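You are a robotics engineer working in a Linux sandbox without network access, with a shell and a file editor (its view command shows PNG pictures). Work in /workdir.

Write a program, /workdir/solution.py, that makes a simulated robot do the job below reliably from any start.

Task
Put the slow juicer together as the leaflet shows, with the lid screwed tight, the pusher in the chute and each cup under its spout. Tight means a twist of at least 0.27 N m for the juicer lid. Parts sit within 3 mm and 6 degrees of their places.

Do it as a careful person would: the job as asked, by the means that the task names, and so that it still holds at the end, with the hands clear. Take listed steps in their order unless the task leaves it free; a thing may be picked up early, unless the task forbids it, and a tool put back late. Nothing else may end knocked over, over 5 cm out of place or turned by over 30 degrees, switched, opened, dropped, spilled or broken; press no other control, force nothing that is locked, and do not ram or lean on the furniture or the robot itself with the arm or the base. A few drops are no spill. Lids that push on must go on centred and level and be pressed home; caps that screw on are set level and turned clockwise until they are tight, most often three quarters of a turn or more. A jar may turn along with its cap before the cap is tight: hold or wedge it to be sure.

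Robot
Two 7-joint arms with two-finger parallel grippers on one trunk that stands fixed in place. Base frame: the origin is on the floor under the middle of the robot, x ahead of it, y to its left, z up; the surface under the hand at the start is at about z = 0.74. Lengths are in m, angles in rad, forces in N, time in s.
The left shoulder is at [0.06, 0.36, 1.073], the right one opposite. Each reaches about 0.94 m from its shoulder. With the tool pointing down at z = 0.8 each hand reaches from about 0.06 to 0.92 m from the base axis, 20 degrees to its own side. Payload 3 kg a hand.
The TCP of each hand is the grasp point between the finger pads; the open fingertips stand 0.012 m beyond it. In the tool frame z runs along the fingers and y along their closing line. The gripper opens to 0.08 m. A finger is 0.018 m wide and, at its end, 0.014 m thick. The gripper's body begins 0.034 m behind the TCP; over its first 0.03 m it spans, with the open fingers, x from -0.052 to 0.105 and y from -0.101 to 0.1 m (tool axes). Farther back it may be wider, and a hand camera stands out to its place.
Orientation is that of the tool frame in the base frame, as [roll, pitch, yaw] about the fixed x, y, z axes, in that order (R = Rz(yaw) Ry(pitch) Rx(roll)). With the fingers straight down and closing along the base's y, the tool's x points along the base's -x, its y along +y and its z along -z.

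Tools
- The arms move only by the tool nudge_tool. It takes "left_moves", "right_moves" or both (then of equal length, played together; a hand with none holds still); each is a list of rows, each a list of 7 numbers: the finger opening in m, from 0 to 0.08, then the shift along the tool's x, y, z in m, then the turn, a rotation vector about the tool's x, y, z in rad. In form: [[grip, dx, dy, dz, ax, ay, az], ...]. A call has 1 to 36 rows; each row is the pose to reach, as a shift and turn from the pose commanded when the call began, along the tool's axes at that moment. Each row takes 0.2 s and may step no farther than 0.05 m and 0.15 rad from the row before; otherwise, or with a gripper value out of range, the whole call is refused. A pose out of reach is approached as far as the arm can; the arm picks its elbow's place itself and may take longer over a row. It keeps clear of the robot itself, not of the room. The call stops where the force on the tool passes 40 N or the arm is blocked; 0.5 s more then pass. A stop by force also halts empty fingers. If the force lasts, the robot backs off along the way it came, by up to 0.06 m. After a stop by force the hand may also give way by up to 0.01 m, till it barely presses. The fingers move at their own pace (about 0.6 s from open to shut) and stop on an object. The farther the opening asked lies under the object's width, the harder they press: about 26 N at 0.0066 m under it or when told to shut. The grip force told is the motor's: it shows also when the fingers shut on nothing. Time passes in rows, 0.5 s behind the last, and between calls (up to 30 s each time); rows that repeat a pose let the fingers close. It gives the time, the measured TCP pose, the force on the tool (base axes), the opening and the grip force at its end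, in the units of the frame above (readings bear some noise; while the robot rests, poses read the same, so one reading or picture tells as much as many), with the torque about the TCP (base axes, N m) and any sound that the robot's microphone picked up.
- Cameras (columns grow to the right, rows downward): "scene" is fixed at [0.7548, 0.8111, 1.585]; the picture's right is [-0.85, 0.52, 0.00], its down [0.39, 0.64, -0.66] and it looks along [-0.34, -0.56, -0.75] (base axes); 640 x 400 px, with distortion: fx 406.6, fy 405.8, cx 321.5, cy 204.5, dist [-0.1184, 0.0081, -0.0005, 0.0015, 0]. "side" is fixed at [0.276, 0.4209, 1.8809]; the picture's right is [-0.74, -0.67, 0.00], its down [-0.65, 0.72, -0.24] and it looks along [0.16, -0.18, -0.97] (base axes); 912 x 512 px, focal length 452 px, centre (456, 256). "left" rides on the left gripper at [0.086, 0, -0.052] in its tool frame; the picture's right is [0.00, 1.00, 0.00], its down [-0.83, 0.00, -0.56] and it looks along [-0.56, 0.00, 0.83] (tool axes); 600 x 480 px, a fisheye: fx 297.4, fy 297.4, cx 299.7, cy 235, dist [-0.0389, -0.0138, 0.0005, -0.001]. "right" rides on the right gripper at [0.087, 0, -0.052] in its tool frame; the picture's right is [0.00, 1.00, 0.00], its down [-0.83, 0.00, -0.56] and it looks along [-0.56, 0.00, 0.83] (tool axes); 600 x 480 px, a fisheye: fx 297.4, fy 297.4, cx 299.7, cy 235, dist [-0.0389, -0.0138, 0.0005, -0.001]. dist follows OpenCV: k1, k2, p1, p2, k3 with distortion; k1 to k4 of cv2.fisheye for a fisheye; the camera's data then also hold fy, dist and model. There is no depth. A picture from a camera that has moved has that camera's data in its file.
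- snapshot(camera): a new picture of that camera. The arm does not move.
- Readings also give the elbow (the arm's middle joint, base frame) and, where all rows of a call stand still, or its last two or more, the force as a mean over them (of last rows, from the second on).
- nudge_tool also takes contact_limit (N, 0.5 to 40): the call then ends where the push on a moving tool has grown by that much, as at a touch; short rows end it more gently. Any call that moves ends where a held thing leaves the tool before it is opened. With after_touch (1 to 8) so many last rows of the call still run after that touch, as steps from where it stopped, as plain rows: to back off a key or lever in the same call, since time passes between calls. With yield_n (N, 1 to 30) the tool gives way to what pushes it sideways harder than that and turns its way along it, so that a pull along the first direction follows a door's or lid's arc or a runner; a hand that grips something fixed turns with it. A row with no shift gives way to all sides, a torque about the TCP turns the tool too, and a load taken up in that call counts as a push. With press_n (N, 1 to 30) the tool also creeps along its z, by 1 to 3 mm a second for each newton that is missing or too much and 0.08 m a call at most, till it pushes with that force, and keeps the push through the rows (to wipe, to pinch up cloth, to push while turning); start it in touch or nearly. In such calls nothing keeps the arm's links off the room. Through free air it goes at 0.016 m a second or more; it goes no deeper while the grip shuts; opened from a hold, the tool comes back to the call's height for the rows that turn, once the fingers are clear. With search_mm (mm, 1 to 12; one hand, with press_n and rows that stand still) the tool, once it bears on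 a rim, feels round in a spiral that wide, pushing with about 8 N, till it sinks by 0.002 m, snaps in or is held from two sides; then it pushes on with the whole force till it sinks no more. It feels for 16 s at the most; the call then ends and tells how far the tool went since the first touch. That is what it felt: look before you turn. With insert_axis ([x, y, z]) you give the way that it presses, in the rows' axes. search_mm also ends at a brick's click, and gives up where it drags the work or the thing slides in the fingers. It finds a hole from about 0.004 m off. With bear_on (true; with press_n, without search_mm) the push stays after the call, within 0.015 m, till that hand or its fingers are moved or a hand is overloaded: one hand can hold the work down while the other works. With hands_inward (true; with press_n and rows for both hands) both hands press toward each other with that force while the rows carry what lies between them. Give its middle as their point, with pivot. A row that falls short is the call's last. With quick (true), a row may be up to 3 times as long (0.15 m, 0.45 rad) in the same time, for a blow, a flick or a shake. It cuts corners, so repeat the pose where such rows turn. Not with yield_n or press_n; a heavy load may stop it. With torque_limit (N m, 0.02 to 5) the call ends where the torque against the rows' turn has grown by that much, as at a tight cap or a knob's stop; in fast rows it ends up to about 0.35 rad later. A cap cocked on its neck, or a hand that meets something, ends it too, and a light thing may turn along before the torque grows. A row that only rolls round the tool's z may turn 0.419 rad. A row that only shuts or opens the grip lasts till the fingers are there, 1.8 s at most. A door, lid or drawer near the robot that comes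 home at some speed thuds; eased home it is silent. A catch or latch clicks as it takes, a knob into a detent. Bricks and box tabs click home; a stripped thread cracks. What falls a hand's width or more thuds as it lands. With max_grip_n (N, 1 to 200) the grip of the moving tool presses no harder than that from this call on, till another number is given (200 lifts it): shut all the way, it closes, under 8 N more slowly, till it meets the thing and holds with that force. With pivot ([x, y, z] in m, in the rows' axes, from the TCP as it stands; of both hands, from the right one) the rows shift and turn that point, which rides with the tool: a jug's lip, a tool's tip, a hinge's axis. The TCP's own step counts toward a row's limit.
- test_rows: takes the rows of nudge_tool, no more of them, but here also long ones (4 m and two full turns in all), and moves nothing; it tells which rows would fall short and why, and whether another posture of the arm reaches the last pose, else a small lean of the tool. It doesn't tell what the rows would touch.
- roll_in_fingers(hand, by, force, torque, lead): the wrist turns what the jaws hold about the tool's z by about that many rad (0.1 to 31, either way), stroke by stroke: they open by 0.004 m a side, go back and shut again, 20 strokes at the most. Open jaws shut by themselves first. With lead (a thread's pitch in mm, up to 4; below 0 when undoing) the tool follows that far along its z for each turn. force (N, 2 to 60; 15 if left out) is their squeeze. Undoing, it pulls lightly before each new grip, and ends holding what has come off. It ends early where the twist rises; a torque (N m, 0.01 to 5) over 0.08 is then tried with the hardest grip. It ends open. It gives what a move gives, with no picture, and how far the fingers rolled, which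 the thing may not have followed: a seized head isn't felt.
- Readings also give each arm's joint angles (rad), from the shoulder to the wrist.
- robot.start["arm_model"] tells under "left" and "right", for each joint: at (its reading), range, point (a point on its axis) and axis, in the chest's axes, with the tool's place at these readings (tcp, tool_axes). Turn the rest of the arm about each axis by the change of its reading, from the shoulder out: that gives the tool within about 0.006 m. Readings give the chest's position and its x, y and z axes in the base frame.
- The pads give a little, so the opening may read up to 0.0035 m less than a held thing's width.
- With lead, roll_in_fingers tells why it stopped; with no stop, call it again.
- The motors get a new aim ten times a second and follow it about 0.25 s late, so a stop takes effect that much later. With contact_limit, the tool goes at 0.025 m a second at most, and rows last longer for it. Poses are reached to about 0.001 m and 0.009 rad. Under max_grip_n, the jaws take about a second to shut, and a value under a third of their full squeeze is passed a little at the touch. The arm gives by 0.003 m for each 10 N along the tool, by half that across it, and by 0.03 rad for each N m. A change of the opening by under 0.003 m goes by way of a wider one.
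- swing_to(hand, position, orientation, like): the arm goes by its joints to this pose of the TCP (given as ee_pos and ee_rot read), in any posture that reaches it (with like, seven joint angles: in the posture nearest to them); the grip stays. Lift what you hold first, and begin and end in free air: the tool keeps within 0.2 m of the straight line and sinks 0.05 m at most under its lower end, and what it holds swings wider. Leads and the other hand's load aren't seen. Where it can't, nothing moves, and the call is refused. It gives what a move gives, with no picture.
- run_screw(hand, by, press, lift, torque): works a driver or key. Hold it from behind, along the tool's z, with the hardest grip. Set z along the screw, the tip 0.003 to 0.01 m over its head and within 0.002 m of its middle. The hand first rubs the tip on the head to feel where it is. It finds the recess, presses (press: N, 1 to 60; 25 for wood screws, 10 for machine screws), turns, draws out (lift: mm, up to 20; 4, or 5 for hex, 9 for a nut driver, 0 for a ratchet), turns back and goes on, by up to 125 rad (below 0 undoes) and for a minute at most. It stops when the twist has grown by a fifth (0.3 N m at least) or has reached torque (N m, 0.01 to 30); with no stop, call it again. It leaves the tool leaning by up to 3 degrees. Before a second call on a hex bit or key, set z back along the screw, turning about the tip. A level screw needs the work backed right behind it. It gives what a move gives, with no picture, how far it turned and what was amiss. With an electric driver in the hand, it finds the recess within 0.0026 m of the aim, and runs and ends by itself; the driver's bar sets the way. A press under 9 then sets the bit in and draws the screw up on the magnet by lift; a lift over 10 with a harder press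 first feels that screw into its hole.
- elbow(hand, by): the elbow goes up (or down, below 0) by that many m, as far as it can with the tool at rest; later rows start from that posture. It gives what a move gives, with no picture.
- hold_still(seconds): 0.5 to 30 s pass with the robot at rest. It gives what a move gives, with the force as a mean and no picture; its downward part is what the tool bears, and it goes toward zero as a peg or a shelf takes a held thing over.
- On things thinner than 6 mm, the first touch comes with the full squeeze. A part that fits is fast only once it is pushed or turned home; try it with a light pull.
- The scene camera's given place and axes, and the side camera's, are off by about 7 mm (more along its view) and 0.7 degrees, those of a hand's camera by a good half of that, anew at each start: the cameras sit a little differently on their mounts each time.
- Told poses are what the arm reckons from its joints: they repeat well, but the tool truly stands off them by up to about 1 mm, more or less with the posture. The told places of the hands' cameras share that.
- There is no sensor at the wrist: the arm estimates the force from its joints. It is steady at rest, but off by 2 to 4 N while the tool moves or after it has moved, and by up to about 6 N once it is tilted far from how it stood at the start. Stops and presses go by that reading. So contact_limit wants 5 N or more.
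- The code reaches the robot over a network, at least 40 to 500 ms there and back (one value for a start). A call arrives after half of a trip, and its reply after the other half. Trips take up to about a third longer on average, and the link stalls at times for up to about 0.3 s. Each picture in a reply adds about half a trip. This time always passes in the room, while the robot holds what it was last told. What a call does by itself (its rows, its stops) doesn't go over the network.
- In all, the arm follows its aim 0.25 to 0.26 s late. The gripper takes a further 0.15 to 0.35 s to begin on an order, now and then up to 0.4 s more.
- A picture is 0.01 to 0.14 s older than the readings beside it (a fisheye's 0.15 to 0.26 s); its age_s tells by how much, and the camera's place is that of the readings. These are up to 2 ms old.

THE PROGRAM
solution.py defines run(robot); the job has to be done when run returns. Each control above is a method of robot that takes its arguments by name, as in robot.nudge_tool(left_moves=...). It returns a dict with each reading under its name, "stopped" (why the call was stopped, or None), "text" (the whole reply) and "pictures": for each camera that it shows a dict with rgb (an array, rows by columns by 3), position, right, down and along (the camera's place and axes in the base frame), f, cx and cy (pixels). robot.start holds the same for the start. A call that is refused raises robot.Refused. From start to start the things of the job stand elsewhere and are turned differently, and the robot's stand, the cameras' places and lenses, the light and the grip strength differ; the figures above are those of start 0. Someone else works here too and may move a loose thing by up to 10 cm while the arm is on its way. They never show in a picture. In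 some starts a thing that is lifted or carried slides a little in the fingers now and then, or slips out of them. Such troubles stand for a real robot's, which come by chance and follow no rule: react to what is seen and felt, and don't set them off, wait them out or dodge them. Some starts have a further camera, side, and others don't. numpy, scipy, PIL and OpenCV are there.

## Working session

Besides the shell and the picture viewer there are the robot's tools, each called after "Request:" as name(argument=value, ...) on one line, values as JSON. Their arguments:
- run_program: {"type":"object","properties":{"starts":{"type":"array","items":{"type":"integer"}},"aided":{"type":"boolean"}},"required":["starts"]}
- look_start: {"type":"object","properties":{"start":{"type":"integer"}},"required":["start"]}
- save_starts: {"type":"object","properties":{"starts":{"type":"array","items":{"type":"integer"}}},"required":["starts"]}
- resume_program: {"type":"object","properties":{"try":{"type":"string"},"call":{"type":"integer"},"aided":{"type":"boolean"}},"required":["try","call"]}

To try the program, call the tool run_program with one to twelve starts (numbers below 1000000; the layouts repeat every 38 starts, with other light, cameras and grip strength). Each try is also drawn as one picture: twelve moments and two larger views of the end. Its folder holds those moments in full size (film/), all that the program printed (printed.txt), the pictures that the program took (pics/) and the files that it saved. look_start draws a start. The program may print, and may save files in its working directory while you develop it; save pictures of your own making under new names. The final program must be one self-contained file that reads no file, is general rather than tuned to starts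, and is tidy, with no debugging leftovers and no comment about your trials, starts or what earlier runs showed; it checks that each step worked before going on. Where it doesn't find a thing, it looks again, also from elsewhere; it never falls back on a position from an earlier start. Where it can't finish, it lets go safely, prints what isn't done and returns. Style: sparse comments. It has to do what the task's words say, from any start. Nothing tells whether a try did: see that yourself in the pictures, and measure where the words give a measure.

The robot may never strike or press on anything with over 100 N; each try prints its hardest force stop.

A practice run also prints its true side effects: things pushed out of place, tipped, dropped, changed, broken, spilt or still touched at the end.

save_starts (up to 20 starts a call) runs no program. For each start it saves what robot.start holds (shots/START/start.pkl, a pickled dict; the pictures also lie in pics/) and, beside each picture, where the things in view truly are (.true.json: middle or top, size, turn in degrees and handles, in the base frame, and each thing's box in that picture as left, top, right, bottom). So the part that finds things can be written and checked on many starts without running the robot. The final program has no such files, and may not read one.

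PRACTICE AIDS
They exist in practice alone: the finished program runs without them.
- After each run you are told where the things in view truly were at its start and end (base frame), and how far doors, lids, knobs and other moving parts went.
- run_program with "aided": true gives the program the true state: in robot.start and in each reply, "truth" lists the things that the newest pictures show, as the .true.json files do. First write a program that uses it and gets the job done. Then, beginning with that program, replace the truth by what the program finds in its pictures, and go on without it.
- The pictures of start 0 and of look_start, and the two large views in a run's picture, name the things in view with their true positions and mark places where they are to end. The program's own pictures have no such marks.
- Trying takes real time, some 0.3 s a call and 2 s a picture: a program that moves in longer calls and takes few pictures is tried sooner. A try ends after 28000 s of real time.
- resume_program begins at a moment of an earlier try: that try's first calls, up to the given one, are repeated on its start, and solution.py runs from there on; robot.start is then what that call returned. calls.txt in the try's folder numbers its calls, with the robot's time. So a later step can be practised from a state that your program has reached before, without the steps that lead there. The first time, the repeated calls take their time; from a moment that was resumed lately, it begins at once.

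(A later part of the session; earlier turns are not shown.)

```bash
cd /workdir && cat src/g_job.py
```

```text
# ---------------------------------------------------------------- the job

SEARCH_ORDER = ('sieve', 'cage', 'lid', 'pulp cup', 'bowl', 'juice cup', 'auger', 'seal', 'pusher')
CROSS = np.array([[0, 0, 0], [1, 0, 0], [-1, 0, 0], [0, 1, 0], [0, -1, 0]])
DITHER = 0.0012 * np.vstack([CROSS[:1], CROSS])


class Job(Bench):
    def __init__(self, robot):
        super().__init__([Arm(robot, 'left'), Arm(robot, 'right')])
        self.named = {part.name: part for part in [self.base] + self.parts}
        self.tight, self.fall_place = False, None

    # ------------------------------------------------------------ moving about

    def travel(self, arm, goal):
        """Up, across and down to the goal."""
        other = self.other(arm)
        if not other.parked and other.load is None:
            self.park(other)
        self.cross(arm, goal)

    def cross(self, arm, goal):
        way = arm.load and self.low_way(arm, goal) or self.high_way(arm, goal)
        arm.run_along(way, lambda pose: self.is_clear(arm, pose))
        arm.move(goal)

    def park(self, arm):
        self.cross(arm, self.rest_pose(arm))
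        arm.parked = True

    def look(self, arm):
        return arm.look([part for part in self.named.values() if part is not arm.load])

    def look_at(self, arms, point, distance, yaw, pitch=0.0, unlike=()):
        for arm in arms:
            pose = self.viewpoint(arm, point, distance, yaw, pitch, unlike)
            if pose is not None:
                arm.grip = 0.08
                self.travel(arm, pose)
                return self.look(arm)
        raise Trouble('there is no room to look')

    # ------------------------------------------------------------ finding things

    def fit_base(self, place, views):
        shape, spreads = self.base.shape, (8, 7, 6, 5, 4, 3, 3, 2, 2, 1.5, 1)
        poses = [fit(shape, frame(place + [x, 0, 0]) @ spin(yaw), views, spreads, (0.04, 0.04, 0.005, 0.01, 0.01, 0.3))
                 for yaw in (0, -0.2, 0.2, -0.4, 0.4) for x in (0, 0.02, -0.02)]
        pose = max(poses, key=lambda pose: support(shape, pose, views))
        return frame([*pose[:2, 3], TABLE]) @ spin(yaw_of(pose)), support(shape, pose, views)

    def find_base(self):
        grid = table_grid((0.58, 0.0), (0.32, 0.45), 0.004)
        for arm, (x, y) in zip(self.arms * 2, ((0.6, 0.05), (0.6, -0.05), (0.72, 0.2), (0.72, -0.2))):
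            views = [self.look_at([arm], np.array([x, y, TABLE]), 0.45, -0.4 * arm.sign)]
            for place in likely_places(self.base, views, grid, []):
                pose, score = self.fit_base(place, views)
                if score > 0.4:
                    return pose
        raise Trouble('the base was not found')

    def overview(self, arm, ahead=0.0):
        points = [self.base.pose[:3, 3] + [ahead - 0.03, arm.sign * y, 0] for y in (0.44, 0.28, 0.12)]
        return [self.look_at([arm], point, 0.36, 0.0, ahead - 0.25) for point in points]

    def get_bearings(self):
        """Finds the base, sets each hand camera right by it, and maps the table."""
        base, views = self.base, []
        base.pose = self.find_base()
        for arm in self.arms:
            wide, top = self.overview(arm), base.pose[:3, 3] + UP * 0.09
            for turned in (0.0, 0.3, -0.3):
                close = [self.look_at([arm], top, distance, arm.sign * (turned - yaw))
                         for yaw, distance in ((-0.5, 0.27), (0.3, 0.21), (1.0, 0.27), (1.7, 0.21))]
                base.pose = self.fit_base(base.pose[:3, 3], close)[0]
                pose, arm.mount = calibrate(base.shape, base.pose, wide[1:] + close)
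                if support(base.shape, pose, close) > 0.5:
                    break
            else:
                raise Trouble(f'the {arm.side} camera could not be set right')
            base.pose = frame([*pose[:2, 3], TABLE]) @ spin(yaw_of(pose))
            wide[0].mount(arm.mount)
            views += wide + close
        centre, wide = base.pose[:3, 3], views[:3] + views[7:10]
        boards = [find_board(wide, centre + [0, y, 0]) for y in (0.3, -0.3)]
        self.boards = [Thing(BOARD_SHAPE, pose) for pose in boards if pose is not None]
        leaflet = find_leaflet(wide, centre + [0.2, 0, 0])
        self.leaflets = [] if leaflet is None else [Thing(LEAFLET_SHAPE, leaflet)]
        self.find_missing(views)

    def find_missing(self, views):
        for part in (self.named[name] for name in SEARCH_ORDER):
            if part.pose is None:
                part.pose = search(part, views, [self.table_level(self.base.pose[:2, 3] + [0.04, 0], AREA)])

    def fit_at_seat(self, part, views):
        """A cup is taken to stand flat unless the pictures clearly say otherwise."""
        seat = with_yaw(part, self.seat_of(part), views)
        free, flat = fit(part.shape, seat, views), fit(part.shape, seat, views, freedom=(0.02, 0.02, 2e-5, 2e-4, 2e-4, 0.1))
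        return flat if part.is_cup and support(part.shape, flat, views) > support(part.shape, free, views) - 0.08 else free

    def refresh(self, part, views):
        """Follows a loose part that may have been moved or have fallen; True where it was found."""
        levels, seat = [self.table_level(part.centre()[:2], (0.16, 0.16), part)], self.seat_of(part)
        pose = settled(part, with_yaw(part, fit(part.round, part.pose, views), views), views)
        if self.near_seat(part):
            perches = part.seat[2, 3] + np.linspace(0, max(0.0, part.rise - 0.01), 1 + int(np.ceil(part.rise / 0.04)))
            levels += [Level(table_grid(seat[:2, 3], (0.07, 0.07)) + UP * z, []) for z in np.unique(perches)]
            found = search(part, views, levels)
            other = pose if found is None else max(pose, found, key=lambda either: merit(part, either, views))
            pose, score = self.fit_at_seat(part, views), merit(part, other, views)
            if support(part.shape, pose, views) < max(SURE, score - (0.2 if tilt_of(other) > 2.8 else 0.05)):
                pose = other if score > SURE else None
        elif min(merit(part, pose, [view]) for view in views) < 0.33 or merit(part, pose, views) < SURE:
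            pose = search(part, views, levels)
        if pose is not None:
            part.pose = pose
        return pose is not None

    def inspect(self, part):
        """Close pictures of a loose part from two sides; its pose is brought up to date from them."""
        for ahead in (0.0, 0.12, -0.08, None):
            for _ in range(3 if part.pose is not None else 0):
                centre = part.centre()
                arms = sorted(self.arms, key=lambda arm: np.linalg.norm(arm.shoulder - centre))
                heading = np.arctan2(*(centre - arms[0].shoulder)[1::-1]) + (0, 0, 0.9, -0.9)[part.misses % 4]
                views = [self.look_at(arms, centre, 0.21, heading - 0.6)]
                views.append(self.look_at(arms, centre, 0.21, heading + 0.6, unlike=views))
                if not self.refresh(part, views):
                    break
                if np.linalg.norm(part.centre() - centre) < 0.03:
                    if part.fell or tilt_of(part.pose) > 1.1:
                        part.pose = which_way_up(part, part.pose, views)
                    self.check_neighbours(part, views)
                    return views
            part.pose, part.misses = None, part.misses + 1
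            if ahead is not None:
                self.find_missing([view for arm in self.arms for view in self.overview(arm, ahead)])
        raise Trouble(f'the {part.name} was not found')

    def check_neighbours(self, part, views):
        """Follows the loose parts nearby that are plainly no longer where they were."""
        for other in self.left_to_do():
            if other is not part and other.pose is not None and np.linalg.norm(other.centre() - part.centre()) < 0.26:
                seen, pose = [view for view in views if view.share_shown(other.shape, other.pose) > 0.7], other.pose
                if seen and merit(other, pose, seen) < 0.3 and self.refresh(other, views):
                    other.pose = pose if merit(other, other.pose, views) < 0.5 else other.pose

    # ------------------------------------------------------------ taking and putting

    def make_room(self, part):
        """Sets aside a loose neighbour that stands in the way of every grip on the part."""
        loose = [other for other in self.known(part)[1:] if other not in self.seated]
        for other in sorted(loose, key=lambda other: np.linalg.norm(other.centre() - part.centre()))[:4]:
            pose, other.pose = other.pose, None
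            helps = self.plan(part, part.pose) is not None
            other.pose = pose
            if helps:
                self.keep_free = [part.centre()]
                self.inspect(other)
                return self.carry(self.take(other, seats=False))

    def take(self, part, seats=True):
        plan = self.plan(part, part.pose, seats=seats)
        if plan is None:
            if seats:
                self.make_room(part)
            raise Trouble(f'the {part.name} was hemmed in')
        _, arm, grip, opening, width = plan.pick
        arm.grip = float(opening)
        self.tried.append((arm, part.pose @ grip))
        self.travel(arm, along(part.pose @ grip, -0.05))
        view = self.look(arm)
        pose = fit(part.shape, part.pose, [view], freedom=(0.003, 0.003, 0.0002, 0.002, 0.002, 0.02))
        if support(part.shape, pose, [view]) < 0.28 or gap_between(pose, part.pose)[0] > 0.007:
            raise Trouble(f'the {part.name} has moved')
        part.pose, tool = pose, pose @ grip @ frame([0, -arm.squint, 0])
        arm.move(along(tool, -0.035))
        arm.move(tool, contact_limit=10)
        if gap_between(arm.pose, tool)[0] > 0.003:
            raise Trouble(f'the fingers met something on their way to the {part.name}')
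        arm.fingers(0.0)
        if not 0.5 * width < arm.width < width + 0.008:
            raise Trouble(f'the fingers missed the {part.name}')
        arm.load, arm.held, part.fell, part.misses, self.tried = part, inverse(grip), False, 0, []
        return plan

    def gauge(self, arm, nested=False):
        """Measures how the load lies in the fingers. Among the other parts little of it may show."""
        part, view = arm.load, self.look(arm)
        nested = nested or view.share_shown(part.shape, arm.pose @ arm.held) < 0.5
        slides = [arm.pose @ frame([0, 0, z], turn([0, a, 0])) @ arm.held
                  for z in (0.006, -0.003) for a in (0, 0.15, -0.15, 0.4, -0.4)]
        score, pose = follow(part.shape, arm.pose @ arm.held, slides, view, 0.18 if nested else 0.03,
                             (0.002, 0.001, 0.004, 0.02, 0.15, 0.08), arm.pose[:3, :3])
        if score > 0.3:
            arm.held = inverse(arm.pose) @ pose
        elif not nested:
            raise Trouble(f'the {part.name} does not show in the fingers')
        view.cover(part.shape, pose)
        return view

    def tool_for(self, arm, goal):
        """The tool pose that puts the load at the goal; a round load may keep its turn."""
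        if arm.load.order == 1 or tilt_of(goal) > 1.1:
            return goal @ inverse(arm.held)
        yaw = yaw_of(inverse(goal) @ arm.pose @ arm.held)
        return goal @ spin(yaw - (wrap(yaw, 2 * np.pi / arm.load.order) if arm.load.order else 0)) @ inverse(arm.held)

    def lift(self, arm):
        """Raises the load a little; a cup is drawn out from under its spout as well."""
        part = arm.load
        off = part.centre(arm.pose @ arm.held) - part.centre(self.seat_of(part))
        arm.move(shifted(arm.pose, part.lead if part.is_cup and np.linalg.norm(off) < 0.03 else UP * 0.018), 0.015)

    def carry(self, plan):
        """Takes the load to its goal and lets go; True where that was its seat and it went in."""
        arm = plan.pick.arm
        part = arm.load
        self.lift(arm)
        for _ in range(3):
            self.travel(arm, shifted(plan.goal @ inverse(arm.held), part.lead if plan.seats else UP * 0.025))
            view = self.gauge(arm)
            pick = plan.pick._replace(grip=inverse(arm.held))
            slid = gap_between(pick.grip, plan.pick.grip)
            if slid[0] < 0.005 and slid[1] < 0.08:
                arm.squint = np.clip(apply(arm.held, plan.pick.grip[:3, 3])[1], -0.002, 0.002)
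                if not plan.seats:
                    return self.put_down(arm, plan.goal, pick.opening)
                if self.insert(arm, view):
                    return self.release(arm)
                plan = self.plan(part, plan.goal, pick._replace(grip=inverse(arm.held)), seats=False)
            else:
                plan = self.plan(part, part.pose, pick)
            if plan is None:
                break
        raise Trouble(f'the {part.name} lies badly in the fingers')

    def let_go(self, arm, opening):
        arm.load.pose, arm.load = arm.pose @ arm.held, None
        arm.fingers(opening)

    def put_down(self, arm, goal, opening):
        tool = self.tool_for(arm, goal)
        arm.move(raised(tool, 0.012))
        arm.move(raised(tool, -0.004), 0.002, contact_limit=6)
        self.let_go(arm, opening)
        arm.move(along(arm.pose, -0.05), 0.015)
        return False

    def insert(self, arm, view):
        part = arm.load
        for dither in DITHER:
            for _ in range(3):
                tool = self.tool_for(arm, self.target(part, view))
                hover = raised(tool, part.rise + 0.005)
                distance, angle = gap_between(hover @ arm.held, arm.pose @ arm.held)
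                if distance < 0.0009 and angle < 0.02:
                    break
                arm.move(hover, 0.015)
                view = self.gauge(arm)
            tool = nudged(tool, np.r_[dither, 0, 0, 0])
            if dither.any():
                arm.move(nudged(hover, np.r_[dither, 0, 0, 0]))
            if self.press_home(arm, tool):
                return True
            arm.move(raised(arm.pose, hover[2, 3] - arm.pose[2, 3] + 0.004), 0.015)
            view = self.gauge(arm)
        return False

    def target(self, part, view):
        """The seat, centred on the part that it mates with as this picture shows it."""
        mate, seat = self.named[part.mate], self.seat_of(part)
        mate.pose = fit(mate.shape, mate.pose, [view], (3, 2, 1.5, 1, 1), (0.001, 0.001, 1e-4, 1e-4, 1e-4, 0.002))
        if mate is self.base:
            return self.seat_of(part)
        return frame([*along(mate.pose, mate.shape.height)[:2, 3], seat[2, 3]], seat[:3, :3])

    def press_home(self, arm, tool):
        part = arm.load
        proud = lambda: arm.pose[2, 3] - tool[2, 3]
        arm.move(raised(tool, part.drop or -0.003), 0.004, contact_limit=8)
        if part.name == 'auger' and 0.003 < proud() < 0.02:
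            self.find_key(arm, tool)
        if proud() > 2 * part.drop + 0.0025:
            return False
        self.gauge(arm, nested=True)
        pose = arm.pose @ arm.held
        if tilt_of(pose) > 0.2 or pose[2, 3] > self.seat_of(part)[2, 3] + 2 * part.drop + 0.006:
            return False
        return part.name != 'lid' or self.screw(arm)

    def twist(self, arm, angle, step, **feel):
        """Turns the load about its own axis."""
        axis = frame((arm.pose @ arm.held)[:3, 3])
        count = int(np.ceil(abs(angle) / step))
        return arm.play([axis @ spin(angle * k / count) @ inverse(axis) @ arm.pose for k in range(1, count + 1)], **feel)

    def find_key(self, arm, tool):
        """Turns the auger under a light push till its socket drops over the shaft."""
        start, way = arm.pose[2, 3], -1 if arm.clockwise_room(arm.joints) > 2.8 else 1
        for _ in range(12):
            self.twist(arm, 0.12 * way, 0.04, press_n=6)
            if arm.pose[2, 3] < start - 0.002:
                arm.move(raised(arm.pose, tool[2, 3] - arm.pose[2, 3] - 0.003), 0.004, contact_limit=8)
                return

    def wind(self, arm, angle, step, **feel):
        """Turns the lid clockwise under a light push; gives the angle turned and why it stopped."""
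        if arm.clockwise_room(arm.joints) < 0.24:
            self.grip_afresh(arm)
        room = arm.clockwise_room(arm.joints)
        stopped = self.twist(arm, -min(angle, room - 0.12), step, press_n=5, **feel)
        return room - arm.clockwise_room(arm.joints), stopped

    def resists(self, arm):
        """Turns on in short steps. The twist may dip meanwhile, where the fingers slip round the chute."""
        firm = 0
        for _ in range(8):
            self.wind(arm, 0.06, 0.03)
            firm += arm.torque[2] > 0.33
            if firm == 5 or arm.torque[2] > 0.7:
                return True
        return firm > 2

    def screw(self, arm):
        """Turns the lid till it is tight. A lid that binds before it has sunk is cocked, and is undone."""
        turned, start, self.tight = 0.0, arm.joints[6], False
        for _ in range(8):
            angle, stopped = self.wind(arm, np.pi / 2, 0.06, torque_limit=0.38)
            turned += angle
            if (stopped or turned > 1.45 * np.pi) and self.resists(arm):
                self.tight = (arm.pose @ arm.held)[2, 3] < self.seat_of(arm.load)[2, 3] - arm.load.sink / 2
                break
        if not self.tight:
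            self.twist(arm, max(0.2, arm.sign * (start - arm.joints[6])) + 0.15, 0.06, press_n=2)
        return self.tight

    def grip_afresh(self, arm):
        part, arm.load = arm.load, None
        arm.fingers(0.08)
        self.twist(arm, 2.5, 0.13)
        arm.fingers(0.0)
        arm.load = part

    def release(self, arm):
        """Lets go, backs off and checks by a picture that the part stayed on its seat."""
        part = arm.load
        self.let_go(arm, arm.width + 0.007)
        arm.move(raised(arm.pose, 0.06), 0.015)
        seat = frame([*part.pose[:2, 3], self.seat_of(part)[2, 3] - part.sink]) @ spin(yaw_of(part.pose))
        perches = [nudged(seat, np.r_[0, 0, 0.008, tilt]) for tilt in 0.18 * CROSS]
        view = self.look(arm)
        score, part.pose = follow(part.shape, seat, perches, view, 0.18, (0.002, 0.002, 0.001, 0.02, 0.02, 0.03))
        plain = not part.is_cup or view.share_shown(part.shape, seat) > 0.8
        return plain and score > 0.28 and self.in_place(part, part.pose)

    def in_place(self, part, pose, play=0.003):
        off = inverse(raised(self.seat_of(part), -part.sink)) @ pose
        turned = wrap(yaw_of(off), 2 * np.pi / part.order) if part.order else 0.0
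        room, lean = (0.003 + 0.0015 * self.roofed(part), 0.06) if part.is_cup else (0.006, 0.1)
        return np.hypot(*off[:2, 3]) < room and abs(off[2, 3]) < play and max(tilt_of(off), abs(turned)) < lean

    # ------------------------------------------------------------ the whole

    def recover(self):
        """Leaves the hands empty and clear of the work."""
        for arm in self.arms:
            part = arm.load
            if part is not None and arm.width < 0.0012:
                self.let_go(arm, 0.02)
                over_seat, below = raised(self.seat_of(part), part.rise), frame([*part.centre()[:2], TABLE])
                part.pose = over_seat if self.near_seat(part, 0.08) else below
                part.fell, self.fall_place = True, part.centre()
            elif part is not None and self.in_place(part, arm.pose @ arm.held, 0.007):
                self.release(arm)
            elif part is not None:
                pick = Pick(0.0, arm, inverse(arm.held), min(0.08, arm.width + 0.025), arm.width)
                self.lift(arm)
                plan = self.plan(part, part.pose, pick, seats=False)
                goal = plan.goal if plan else part.pose
                self.travel(arm, raised(goal @ pick.grip, 0.03))
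                self.put_down(arm, goal, pick.opening)
            elif not arm.parked and arm.pose[2, 3] < TABLE + 0.13:
                arm.fingers(max(arm.grip, arm.width + 0.01))
                arm.move(along(arm.pose, -0.04), 0.015)

    def attempt(self, part):
        self.recover()
        views = self.inspect(part)
        if part.fell and self.fall_place is not None:
            places, self.fall_place = (part.centre(), self.fall_place), None
            struck = [cup for cup in self.seated if cup.is_cup
                      and any(np.linalg.norm((place - cup.centre())[:2]) < 0.16 for place in places)]
            if struck:
                self.seated = [other for other in self.seated if other not in struck]
                return False
        if self.near_seat(part, 0.01):
            self.target(part, views[-1])
            if self.in_place(part, part.pose) and (self.tight or not part.sink):
                return True
        plan = self.take(part)
        if part.sink and self.in_place(part, part.pose, 0.007) and self.screw(plan.pick.arm):
            return self.release(plan.pick.arm)
        return self.carry(plan)

    def left_to_do(self):
        return [part for part in self.parts if part not in self.seated]

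    def assemble(self):
        self.get_bearings()
        tries = Counter()
        while self.left_to_do():
            part = self.left_to_do()[0]
            tries[part] += 1
            if tries[part] > (14 if part.pose is not None else 2):
                raise Trouble(f'the {part.name} could not be put in its place')
            if sum(arm.bumps for arm in self.arms) > 4:
                raise Trouble('the arms keep bumping into something')
            try:
                if self.attempt(part):
                    self.seated.append(part)
                    tries[part] = 0
            except Trouble as trouble:
                print(f'{part.name}: {trouble}')


def run(robot):
    job = Job(robot)
    try:
        job.assemble()
    except Trouble as trouble:
        print(f'Stopped: {trouble}. Not done:', ', '.join(part.name for part in job.left_to_do()))
    for step in (job.recover, *(lambda arm=arm: job.park(arm) for arm in job.arms)):
        try:
            step()
        except Trouble as trouble:
            print(f'While clearing the hands: {trouble}')
```

```bash
cd /workdir && cp -r src src_v7 && python3 dev/build.py final && awk 'length>125' solution.py | wc -l && (python3 -m pyflakes solution.py 2>&1 | head) ; grep -n "open(\|pickle\|truth\|print(" solution.py; python3 -c "import solution; print('ok')"; cp solution.py final_v2.py; md5sum solution.py
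```

```text
1632 lines
0
python3.13: No module named pyflakes
1618:                print(f'{part.name}: {trouble}')
1626:        print(f'Stopped: {trouble}. Not done:', ', '.join(part.name for part in job.left_to_do()))
1631:            print(f'While clearing the hands: {trouble}')
ok
a42d49db893b7c3abfbd79c5bed49eaf  solution.py
```

Request:
run_program(starts=[130])

```text
start 130: the program ran to its end; ended at 687 s after 402 calls; force stops 0; side effects: none; picture: runs/034_start130/film.png
truly, at the start (base frame, m): juice cup middle [0.314, -0.282, 0.79], turned -152.0 degrees; pulp cup middle [0.322, -0.089, 0.779], turned 32.0 degrees; juicer bowl middle [0.54, 0.387, 0.777], turned -179.0 degrees; shaft seal middle [0.426, -0.427, 0.753], turned -133.0 degrees; wiper cage middle [0.309, 0.257, 0.782], turned 27.0 degrees; sieve basket middle [0.315, 0.04, 0.778], turned 44.0 degrees; auger middle [0.328, -0.476, 0.782], turned 87.0 degrees; pusher middle [0.545, -0.373, 0.785], turned 15.0 degrees; juicer lid middle [0.528, -0.222, 0.804], turned -176.0 degrees; slow juicer leaflet middle [0.734, 0.037, 0.873], turned -89.0 degrees; slow juicer base middle [0.465, 0.0, 0.808], turned -90.0 degrees; juicer lid board middle [0.409, -0.289, 0.745], turned -93.0 degrees; juicer basket board middle [0.404, 0.318, 0.745], turned -89.0 degrees; hopper board middle [0.875, 0.295, 1.447], turned -90.0 degrees
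truly, at the end (base frame, m): juice cup middle [0.466, 0.092, 0.787], turned -132.0 degrees; pulp cup middle [0.465, -0.091, 0.787], turned 60.0 degrees; juicer bowl middle [0.465, 0.0, 0.871], turned -91.0 degrees; shaft seal middle [0.465, 0.0, 0.854], turned -89.0 degrees; wiper cage middle [0.465, -0.001, 0.88], turned -2.0 degrees; sieve basket middle [0.465, 0.0, 0.887], turned -15.0 degrees; auger middle [0.465, 0.0, 0.901], turned -93.0 degrees; pusher middle [0.465, 0.001, 0.985], turned 53.0 degrees; juicer lid middle [0.465, 0.0, 0.94], turned 83.0 degrees
seal: the seal slipped out of the fingers
```

View /workdir/runs/034_start130/film.png

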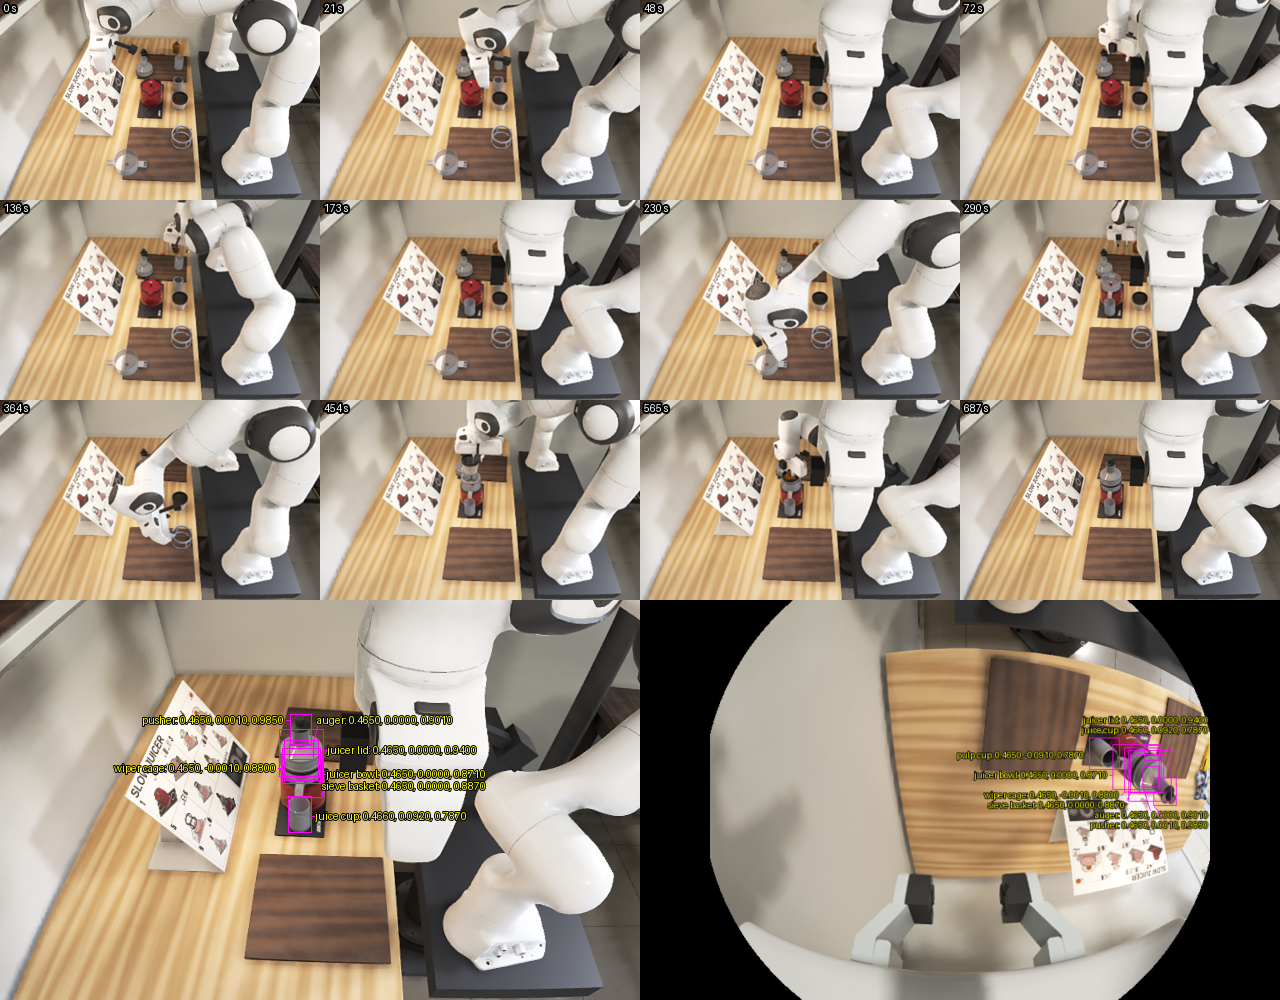

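Request:
run_program(starts=[28,29,30,31,32,33,34,35,36,37])

```text
start 28: the program ran to its end; ended at 633 s after 328 calls; force stops 0; side effects: none; picture: runs/035_start28/film.png
truly, at the start (base frame, m): juice cup middle [0.438, -0.324, 0.79], turned -33.0 degrees; pulp cup middle [0.359, -0.1, 0.779], turned 2.0 degrees; juicer bowl middle [0.597, 0.359, 0.777], turned -176.0 degrees; shaft seal middle [0.355, -0.275, 0.745], turned 92.0 degrees; wiper cage middle [0.391, 0.139, 0.771], turned -65.0 degrees; sieve basket middle [0.691, 0.075, 0.778], turned 5.0 degrees; auger middle [0.732, -0.313, 0.782], turned -161.0 degrees; pusher middle [0.501, -0.431, 0.774], turned -48.0 degrees; juicer lid middle [0.666, -0.186, 0.804], turned 177.0 degrees; slow juicer base middle [0.565, 0.05, 0.808], turned -90.0 degrees; juicer lid board middle [0.54, -0.242, 0.745], turned -90.0 degrees; slow juicer leaflet middle [0.862, 0.047, 0.873], turned -89.0 degrees; juicer basket board middle [0.545, 0.373, 0.745], turned -93.0 degrees
truly, at the end (base frame, m): juice cup middle [0.565, 0.143, 0.787], turned 82.0 degrees; pulp cup middle [0.565, -0.042, 0.787], turned -1.0 degrees; juicer bowl middle [0.565, 0.051, 0.871], turned -91.0 degrees; shaft seal middle [0.564, 0.05, 0.854], turned -108.0 degrees; wiper cage middle [0.565, 0.05, 0.88], turned -90.0 degrees; sieve basket middle [0.564, 0.049, 0.887], turned 81.0 degrees; auger middle [0.565, 0.05, 0.901], turned -147.0 degrees; pusher middle [0.566, 0.051, 0.985], turned -3.0 degrees; juicer lid middle [0.565, 0.051, 0.94], turned 77.0 degrees

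start 29: the program ran to its end; ended at 720 s after 331 calls; force stops 0; side effects: none; picture: runs/035_start29/film.png
truly, at the start (base frame, m): juice cup middle [0.411, -0.142, 0.779], turned -89.0 degrees; pulp cup middle [0.377, -0.346, 0.79], turned 143.0 degrees; juicer bowl middle [0.589, 0.143, 0.777], turned -143.0 degrees; shaft seal middle [0.515, -0.585, 0.745], turned -47.0 degrees; wiper cage middle [0.409, 0.326, 0.78], turned -45.0 degrees; sieve basket middle [0.413, -0.022, 0.778], turned 102.0 degrees; auger middle [0.684, -0.485, 0.782], turned 45.0 degrees; pusher middle [0.447, -0.265, 0.785], turned -171.0 degrees; juicer lid middle [0.607, -0.312, 0.804], turned 7.0 degrees; juicer lid board middle [0.513, -0.382, 0.745], turned -92.0 degrees; juicer basket board middle [0.513, 0.189, 0.745], turned -94.0 degrees; bearing block middle [0.845, 0.177, 1.419], turned -90.0 degrees; slow juicer base middle [0.565, -0.1, 0.808], turned -90.0 degrees
truly, at the end (base frame, m): juice cup middle [0.565, -0.008, 0.787], turned -48.0 degrees; pulp cup middle [0.566, -0.192, 0.787], turned 33.0 degrees; juicer bowl middle [0.565, -0.101, 0.871], turned -91.0 degrees; shaft seal middle [0.565, -0.101, 0.854], turned 15.0 degrees; wiper cage middle [0.566, -0.101, 0.88], turned -91.0 degrees; sieve basket middle [0.565, -0.102, 0.887], turned 72.0 degrees; auger middle [0.565, -0.1, 0.901], turned 88.0 degrees; pusher middle [0.565, -0.1, 0.985], turned -160.0 degrees; juicer lid middle [0.565, -0.101, 0.94], turned -120.0 degrees

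start 30: the program ran to its end; ended at 690 s after 386 calls; force stops 0; side effects: none; picture: runs/035_start30/film.png
truly, at the start (base frame, m): juice cup middle [0.266, -0.247, 0.784], turned 54.0 degrees; pulp cup middle [0.413, -0.373, 0.79], turned 155.0 degrees; juicer bowl middle [0.555, 0.226, 0.777], turned -99.0 degrees; shaft seal middle [0.306, -0.413, 0.756], turned 175.0 degrees; wiper cage middle [0.463, 0.389, 0.782], turned 55.0 degrees; sieve basket middle [0.342, 0.176, 0.789], turned -119.0 degrees; auger middle [0.593, -0.57, 0.768], turned 14.0 degrees; pusher middle [0.42, -0.505, 0.774], turned -2.0 degrees; juicer lid middle [0.53, -0.305, 0.804], turned 78.0 degrees; bearing block middle [0.745, 0.227, 1.419], turned -90.0 degrees; bearing block middle [0.787, 0.227, 1.419], turned -90.0 degrees; bearing block middle [0.829, 0.227, 1.419], turned -90.0 degrees; crank middle [0.801, 0.156, 1.458], turned -90.0 degrees; hopper board middle [0.875, 0.245, 1.447], turned -90.0 degrees; mash pan middle [0.805, 0.323, 1.433], turned -90.0 degrees; juicer lid board middle [0.447, -0.352, 0.745], turned -88.0 degrees
truly, at the end (base frame, m): juice cup middle [0.464, 0.042, 0.787], turned 112.0 degrees; pulp cup middle [0.465, -0.141, 0.787], turned -163.0 degrees; juicer bowl middle [0.465, -0.05, 0.871], turned -91.0 degrees; shaft seal middle [0.465, -0.051, 0.854], turned 9.0 degrees; wiper cage middle [0.465, -0.05, 0.88], turned -1.0 degrees; sieve basket middle [0.465, -0.051, 0.887], turned -136.0 degrees; auger middle [0.465, -0.05, 0.901], turned -146.0 degrees; pusher middle [0.465, -0.05, 0.985], turned 66.0 degrees; juicer lid middle [0.465, -0.05, 0.94], turned -18.0 degrees

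start 31: the program ran to its end; ended at 865 s after 474 calls; force stops 0; side effects: none; picture: runs/035_start31/film.png
truly, at the start (base frame, m): juice cup middle [0.47, -0.207, 0.79], turned 147.0 degrees; pulp cup middle [0.487, -0.306, 0.79], turned -155.0 degrees; juicer bowl middle [0.586, 0.498, 0.777], turned -88.0 degrees; shaft seal middle [0.306, -0.105, 0.75], turned -70.0 degrees; wiper cage middle [0.386, 0.576, 0.78], turned 9.0 degrees; sieve basket middle [0.316, 0.263, 0.778], turned -82.0 degrees; auger middle [0.339, -0.284, 0.793], turned -117.0 degrees; pusher middle [0.586, 0.016, 0.774], turned 138.0 degrees; juicer lid middle [0.632, -0.219, 0.802], turned -177.0 degrees; slow juicer base middle [0.465, 0.1, 0.808], turned -90.0 degrees; roller board middle [0.875, -0.195, 1.435], turned -90.0 degrees; short shaft roller middle [0.839, -0.097, 1.436], turned -90.0 degrees; juicer basket board middle [0.476, 0.427, 0.745], turned -95.0 degrees; juicer lid board middle [0.467, -0.192, 0.745], turned -91.0 degrees; slow juicer leaflet middle [0.795, 0.135, 0.873], turned -82.0 degrees
truly, at the end (base frame, m): juice cup middle [0.465, 0.192, 0.787], turned -43.0 degrees; pulp cup middle [0.465, 0.008, 0.787], turned -111.0 degrees; juicer bowl middle [0.465, 0.101, 0.871], turned -91.0 degrees; shaft seal middle [0.465, 0.1, 0.854], turned -138.0 degrees; wiper cage middle [0.465, 0.101, 0.88], turned -91.0 degrees; sieve basket middle [0.464, 0.1, 0.887], turned -83.0 degrees; auger middle [0.465, 0.1, 0.901], turned -86.0 degrees; pusher middle [0.466, 0.1, 0.985], turned -47.0 degrees; juicer lid middle [0.465, 0.101, 0.94], turned 97.0 degrees
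juice cup: the juice cup has moved
pusher: the right arm was held up: stopped in row 10 (right hand): the arm was blocked; the commanded pose is now the measured one
pusher: the fingers met something on their way to the pusher
pusher: the fingers met something on their way to the pusher
pusher: the right arm was held up: out of reach

start 32: the program ran to its end; ended at 571 s after 335 calls; force stops 0; side effects: none; picture: runs/035_start32/film.png
truly, at the start (base frame, m): juice cup middle [0.368, -0.31, 0.784], turned 91.0 degrees; pulp cup middle [0.496, -0.332, 0.79], turned -9.0 degrees; juicer bowl middle [0.597, 0.339, 0.777], turned 5.0 degrees; shaft seal middle [0.391, -0.018, 0.745], turned 99.0 degrees; wiper cage middle [0.384, 0.344, 0.78], turned 180.0 degrees; sieve basket middle [0.445, 0.169, 0.789], turned -3.0 degrees; auger middle [0.613, -0.34, 0.793], turned 46.0 degrees; pusher middle [0.426, -0.51, 0.774], turned 84.0 degrees; juicer lid middle [0.534, -0.516, 0.798], turned 171.0 degrees; juicer lid board middle [0.549, -0.332, 0.745], turned -92.0 degrees; slow juicer leaflet middle [0.873, -0.039, 0.873], turned -83.0 degrees; slow juicer base middle [0.565, -0.05, 0.808], turned -90.0 degrees; bearing block middle [0.845, 0.227, 1.419], turned -90.0 degrees; bearing block middle [0.887, 0.227, 1.419], turned -90.0 degrees; juicer basket board middle [0.538, 0.273, 0.745], turned -73.0 degrees; bearing block middle [0.929, 0.227, 1.419], turned -90.0 degrees
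truly, at the end (base frame, m): juice cup middle [0.565, 0.042, 0.787], turned 148.0 degrees; pulp cup middle [0.566, -0.141, 0.787], turned 46.0 degrees; juicer bowl middle [0.565, -0.05, 0.871], turned -91.0 degrees; shaft seal middle [0.565, -0.049, 0.854], turned 45.0 degrees; wiper cage middle [0.565, -0.051, 0.88], turned 180.0 degrees; sieve basket middle [0.565, -0.049, 0.887], turned -13.0 degrees; auger middle [0.565, -0.05, 0.901], turned 85.0 degrees; pusher middle [0.566, -0.05, 0.985], turned 128.0 degrees; juicer lid middle [0.565, -0.05, 0.94], turned 106.0 degrees

start 33: the program ran to its end; ended at 942 s after 491 calls; force stops 0; side effects: none; picture: runs/035_start33/film.png
truly, at the start (base frame, m): juice cup middle [0.351, 0.007, 0.779], turned -116.0 degrees; pulp cup middle [0.633, -0.052, 0.779], turned -148.0 degrees; juicer bowl middle [0.646, 0.372, 0.775], turned -105.0 degrees; shaft seal middle [0.613, -0.384, 0.756], turned 173.0 degrees; wiper cage middle [0.368, 0.404, 0.782], turned -70.0 degrees; sieve basket middle [0.367, 0.245, 0.789], turned -169.0 degrees; auger middle [0.433, -0.497, 0.782], turned -55.0 degrees; pusher middle [0.306, -0.276, 0.774], turned -159.0 degrees; juicer lid middle [0.609, -0.263, 0.804], turned -58.0 degrees; slow juicer base middle [0.515, 0.0, 0.808], turned -90.0 degrees; juicer basket board middle [0.483, 0.309, 0.745], turned -88.0 degrees; juicer lid board middle [0.493, -0.326, 0.745], turned -82.0 degrees; slow juicer leaflet middle [0.83, -0.024, 0.873], turned -80.0 degrees
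truly, at the end (base frame, m): juice cup middle [0.515, 0.092, 0.787], turned -168.0 degrees; pulp cup middle [0.516, -0.092, 0.787], turned 146.0 degrees; juicer bowl middle [0.515, -0.001, 0.871], turned -91.0 degrees; shaft seal middle [0.515, -0.001, 0.854], turned 168.0 degrees; wiper cage middle [0.515, 0.0, 0.88], turned -91.0 degrees; sieve basket middle [0.515, -0.002, 0.887], turned -174.0 degrees; auger middle [0.515, 0.0, 0.901], turned -27.0 degrees; pusher middle [0.515, -0.002, 0.985], turned -142.0 degrees; juicer lid middle [0.515, -0.001, 0.94], turned -142.0 degrees
bowl: the bowl slipped out of the fingers
auger: the auger slipped out of the fingers
auger: the auger slipped out of the fingers

start 34: the program ran to its end; ended at 1224 s after 599 calls; force stops 0; side effects: none; picture: runs/035_start34/film.png
truly, at the start (base frame, m): juice cup middle [0.35, -0.186, 0.79], turned 125.0 degrees; pulp cup middle [0.282, -0.451, 0.779], turned -16.0 degrees; juicer bowl middle [0.541, 0.402, 0.777], turned -19.0 degrees; shaft seal middle [0.465, -0.508, 0.745], turned -58.0 degrees; wiper cage middle [0.355, 0.433, 0.782], turned -115.0 degrees; sieve basket middle [0.31, 0.243, 0.789], turned 47.0 degrees; auger middle [0.646, -0.199, 0.768], turned -81.0 degrees; pusher middle [0.331, -0.355, 0.785], turned -102.0 degrees; juicer lid middle [0.303, 0.013, 0.793], turned -147.0 degrees; juicer basket board middle [0.431, 0.309, 0.745], turned -92.0 degrees; slow juicer base middle [0.465, 0.0, 0.808], turned -90.0 degrees; juicer lid board middle [0.424, -0.292, 0.745], turned -90.0 degrees; bearing block middle [0.745, 0.277, 1.419], turned -90.0 degrees; slow juicer leaflet middle [0.794, 0.025, 0.873], turned -83.0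 degrees; bearing block middle [0.787, 0.277, 1.419], turned -90.0 degrees
truly, at the end (base frame, m): juice cup middle [0.466, 0.092, 0.787], turned 129.0 degrees; pulp cup middle [0.465, -0.094, 0.787], turned -63.0 degrees; juicer bowl middle [0.465, -0.001, 0.871], turned -91.0 degrees; shaft seal middle [0.465, 0.0, 0.854], turned -112.0 degrees; wiper cage middle [0.466, -0.001, 0.88], turned 179.0 degrees; sieve basket middle [0.465, 0.0, 0.887], turned 67.0 degrees; auger middle [0.465, 0.0, 0.901], turned 90.0 degrees; pusher middle [0.465, -0.001, 0.985], turned -50.0 degrees; juicer lid middle [0.465, -0.001, 0.94], turned -172.0 degrees
juice cup: the juice cup slipped out of the fingers
seal: the seal slipped out of the fingers
sieve: the sieve lies badly in the fingers
lid: the lid slipped out of the fingers

start 35: the program ran to its end; ended at 1264 s after 666 calls; force stops 0; side effects: none; picture: runs/035_start35/film.png
truly, at the start (base frame, m): juice cup middle [0.427, -0.355, 0.79], turned 177.0 degrees; pulp cup middle [0.651, -0.403, 0.784], turned 79.0 degrees; juicer bowl middle [0.637, 0.425, 0.777], turned 149.0 degrees; shaft seal middle [0.8, -0.374, 0.745], turned 23.0 degrees; wiper cage middle [0.403, 0.392, 0.782], turned 110.0 degrees; sieve basket middle [0.516, 0.263, 0.789], turned -152.0 degrees; auger middle [0.548, -0.428, 0.782], turned 15.0 degrees; pusher middle [0.336, -0.154, 0.774], turned -153.0 degrees; juicer lid middle [0.61, -0.203, 0.804], turned 84.0 degrees; bearing block middle [0.845, 0.327, 1.419], turned -90.0 degrees; bearing block middle [0.887, 0.327, 1.419], turned -90.0 degrees; slow juicer base middle [0.565, 0.05, 0.808], turned -90.0 degrees; juicer basket board middle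 [0.551, 0.357, 0.745], turned -87.0 degrees; crank middle [0.901, 0.257, 1.458], turned -90.0 degrees; slow juicer leaflet middle [0.879, 0.018, 0.873], turned -100.0 degrees; juicer lid board middle [0.517, -0.24, 0.745], turned -92.0 degrees
truly, at the end (base frame, m): juice cup middle [0.565, -0.042, 0.787], turned -99.0 degrees; pulp cup middle [0.565, 0.145, 0.787], turned -175.0 degrees; juicer bowl middle [0.565, 0.049, 0.871], turned -91.0 degrees; shaft seal middle [0.565, 0.05, 0.854], turned 78.0 degrees; wiper cage middle [0.564, 0.049, 0.88], turned 90.0 degrees; sieve basket middle [0.565, 0.049, 0.887], turned -165.0 degrees; auger middle [0.565, 0.05, 0.901], turned 31.0 degrees; pusher middle [0.566, 0.049, 0.985], turned -112.0 degrees; juicer lid middle [0.565, 0.049, 0.94], turned -12.0 degrees

start 36: the program ran to its end; ended at 919 s after 495 calls; force stops 0; side effects: none; picture: runs/035_start36/film.png
truly, at the start (base frame, m): juice cup middle [0.348, -0.287, 0.79], turned -106.0 degrees; pulp cup middle [0.41, -0.378, 0.79], turned 61.0 degrees; juicer bowl middle [0.582, 0.384, 0.777], turned -116.0 degrees; shaft seal middle [0.28, -0.171, 0.751], turned -47.0 degrees; wiper cage middle [0.352, 0.395, 0.782], turned 139.0 degrees; sieve basket middle [0.303, 0.171, 0.783], turned 71.0 degrees; auger middle [0.589, -0.089, 0.782], turned 5.0 degrees; pusher middle [0.298, -0.459, 0.774], turned 118.0 degrees; juicer lid middle [0.53, -0.351, 0.804], turned 72.0 degrees; slow juicer base middle [0.465, 0.0, 0.808], turned -90.0 degrees; thumb nut middle [0.755, -0.337, 1.419], turned -90.0 degrees; juicer basket board middle [0.453, 0.328, 0.745], turned -90.0 degrees; bearing block middle [0.745, 0.277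, 1.419], turned -90.0 degrees; slow juicer leaflet middle [0.79, 0.028, 0.873], turned -103.0 degrees; thumb nut middle [0.755, -0.397, 1.419], turned -90.0 degrees; bearing block middle [0.787, 0.277, 1.419], turned -90.0 degrees
truly, at the end (base frame, m): juice cup middle [0.466, 0.093, 0.787], turned 88.0 degrees; pulp cup middle [0.465, -0.092, 0.787], turned 3.0 degrees; juicer bowl middle [0.465, -0.001, 0.871], turned -91.0 degrees; shaft seal middle [0.465, -0.001, 0.854], turned -61.0 degrees; wiper cage middle [0.465, -0.001, 0.88], turned 89.0 degrees; sieve basket middle [0.465, -0.001, 0.887], turned 43.0 degrees; auger middle [0.465, 0.0, 0.901], turned -88.0 degrees; pusher middle [0.465, -0.001, 0.985], turned -166.0 degrees; juicer lid middle [0.465, -0.001, 0.94], turned -7.0 degrees
juice cup: the juice cup slipped out of the fingers
seal: the seal slipped out of the fingers
seal: the seal slipped out of the fingers
cage: the cage has moved

start 37: the program ran to its end; ended at 600 s after 350 calls; force stops 0; side effects: none; picture: runs/035_start37/film.png
truly, at the start (base frame, m): juice cup middle [0.394, -0.296, 0.779], turned -86.0 degrees; pulp cup middle [0.668, -0.469, 0.779], turned 21.0 degrees; juicer bowl middle [0.7, 0.336, 0.777], turned -99.0 degrees; shaft seal middle [0.524, -0.232, 0.756], turned 135.0 degrees; wiper cage middle [0.457, 0.319, 0.782], turned -79.0 degrees; sieve basket middle [0.427, 0.193, 0.789], turned -136.0 degrees; auger middle [0.62, -0.241, 0.793], turned -114.0 degrees; pusher middle [0.772, -0.344, 0.763], turned -114.0 degrees; juicer lid middle [0.417, -0.113, 0.799], turned 178.0 degrees; juicer basket board middle [0.55, 0.299, 0.745], turned -89.0 degrees; juicer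 lid board middle [0.574, -0.279, 0.745], turned -90.0 degrees; bearing block middle [0.895, 0.277, 1.419], turned -90.0 degrees; slow juicer base middle [0.615, 0.0, 0.808], turned -90.0 degrees
truly, at the end (base frame, m): juice cup middle [0.616, 0.093, 0.787], turned -14.0 degrees; pulp cup middle [0.615, -0.092, 0.787], turned 70.0 degrees; juicer bowl middle [0.615, 0.0, 0.871], turned -91.0 degrees; shaft seal middle [0.615, 0.0, 0.854], turned -99.0 degrees; wiper cage middle [0.615, 0.0, 0.88], turned -91.0 degrees; sieve basket middle [0.615, -0.001, 0.887], turned -149.0 degrees; auger middle [0.615, 0.0, 0.901], turned -94.0 degrees; pusher middle [0.616, 0.001, 0.985], turned 175.0 degrees; juicer lid middle [0.615, 0.0, 0.94], turned 32.0 degrees
```

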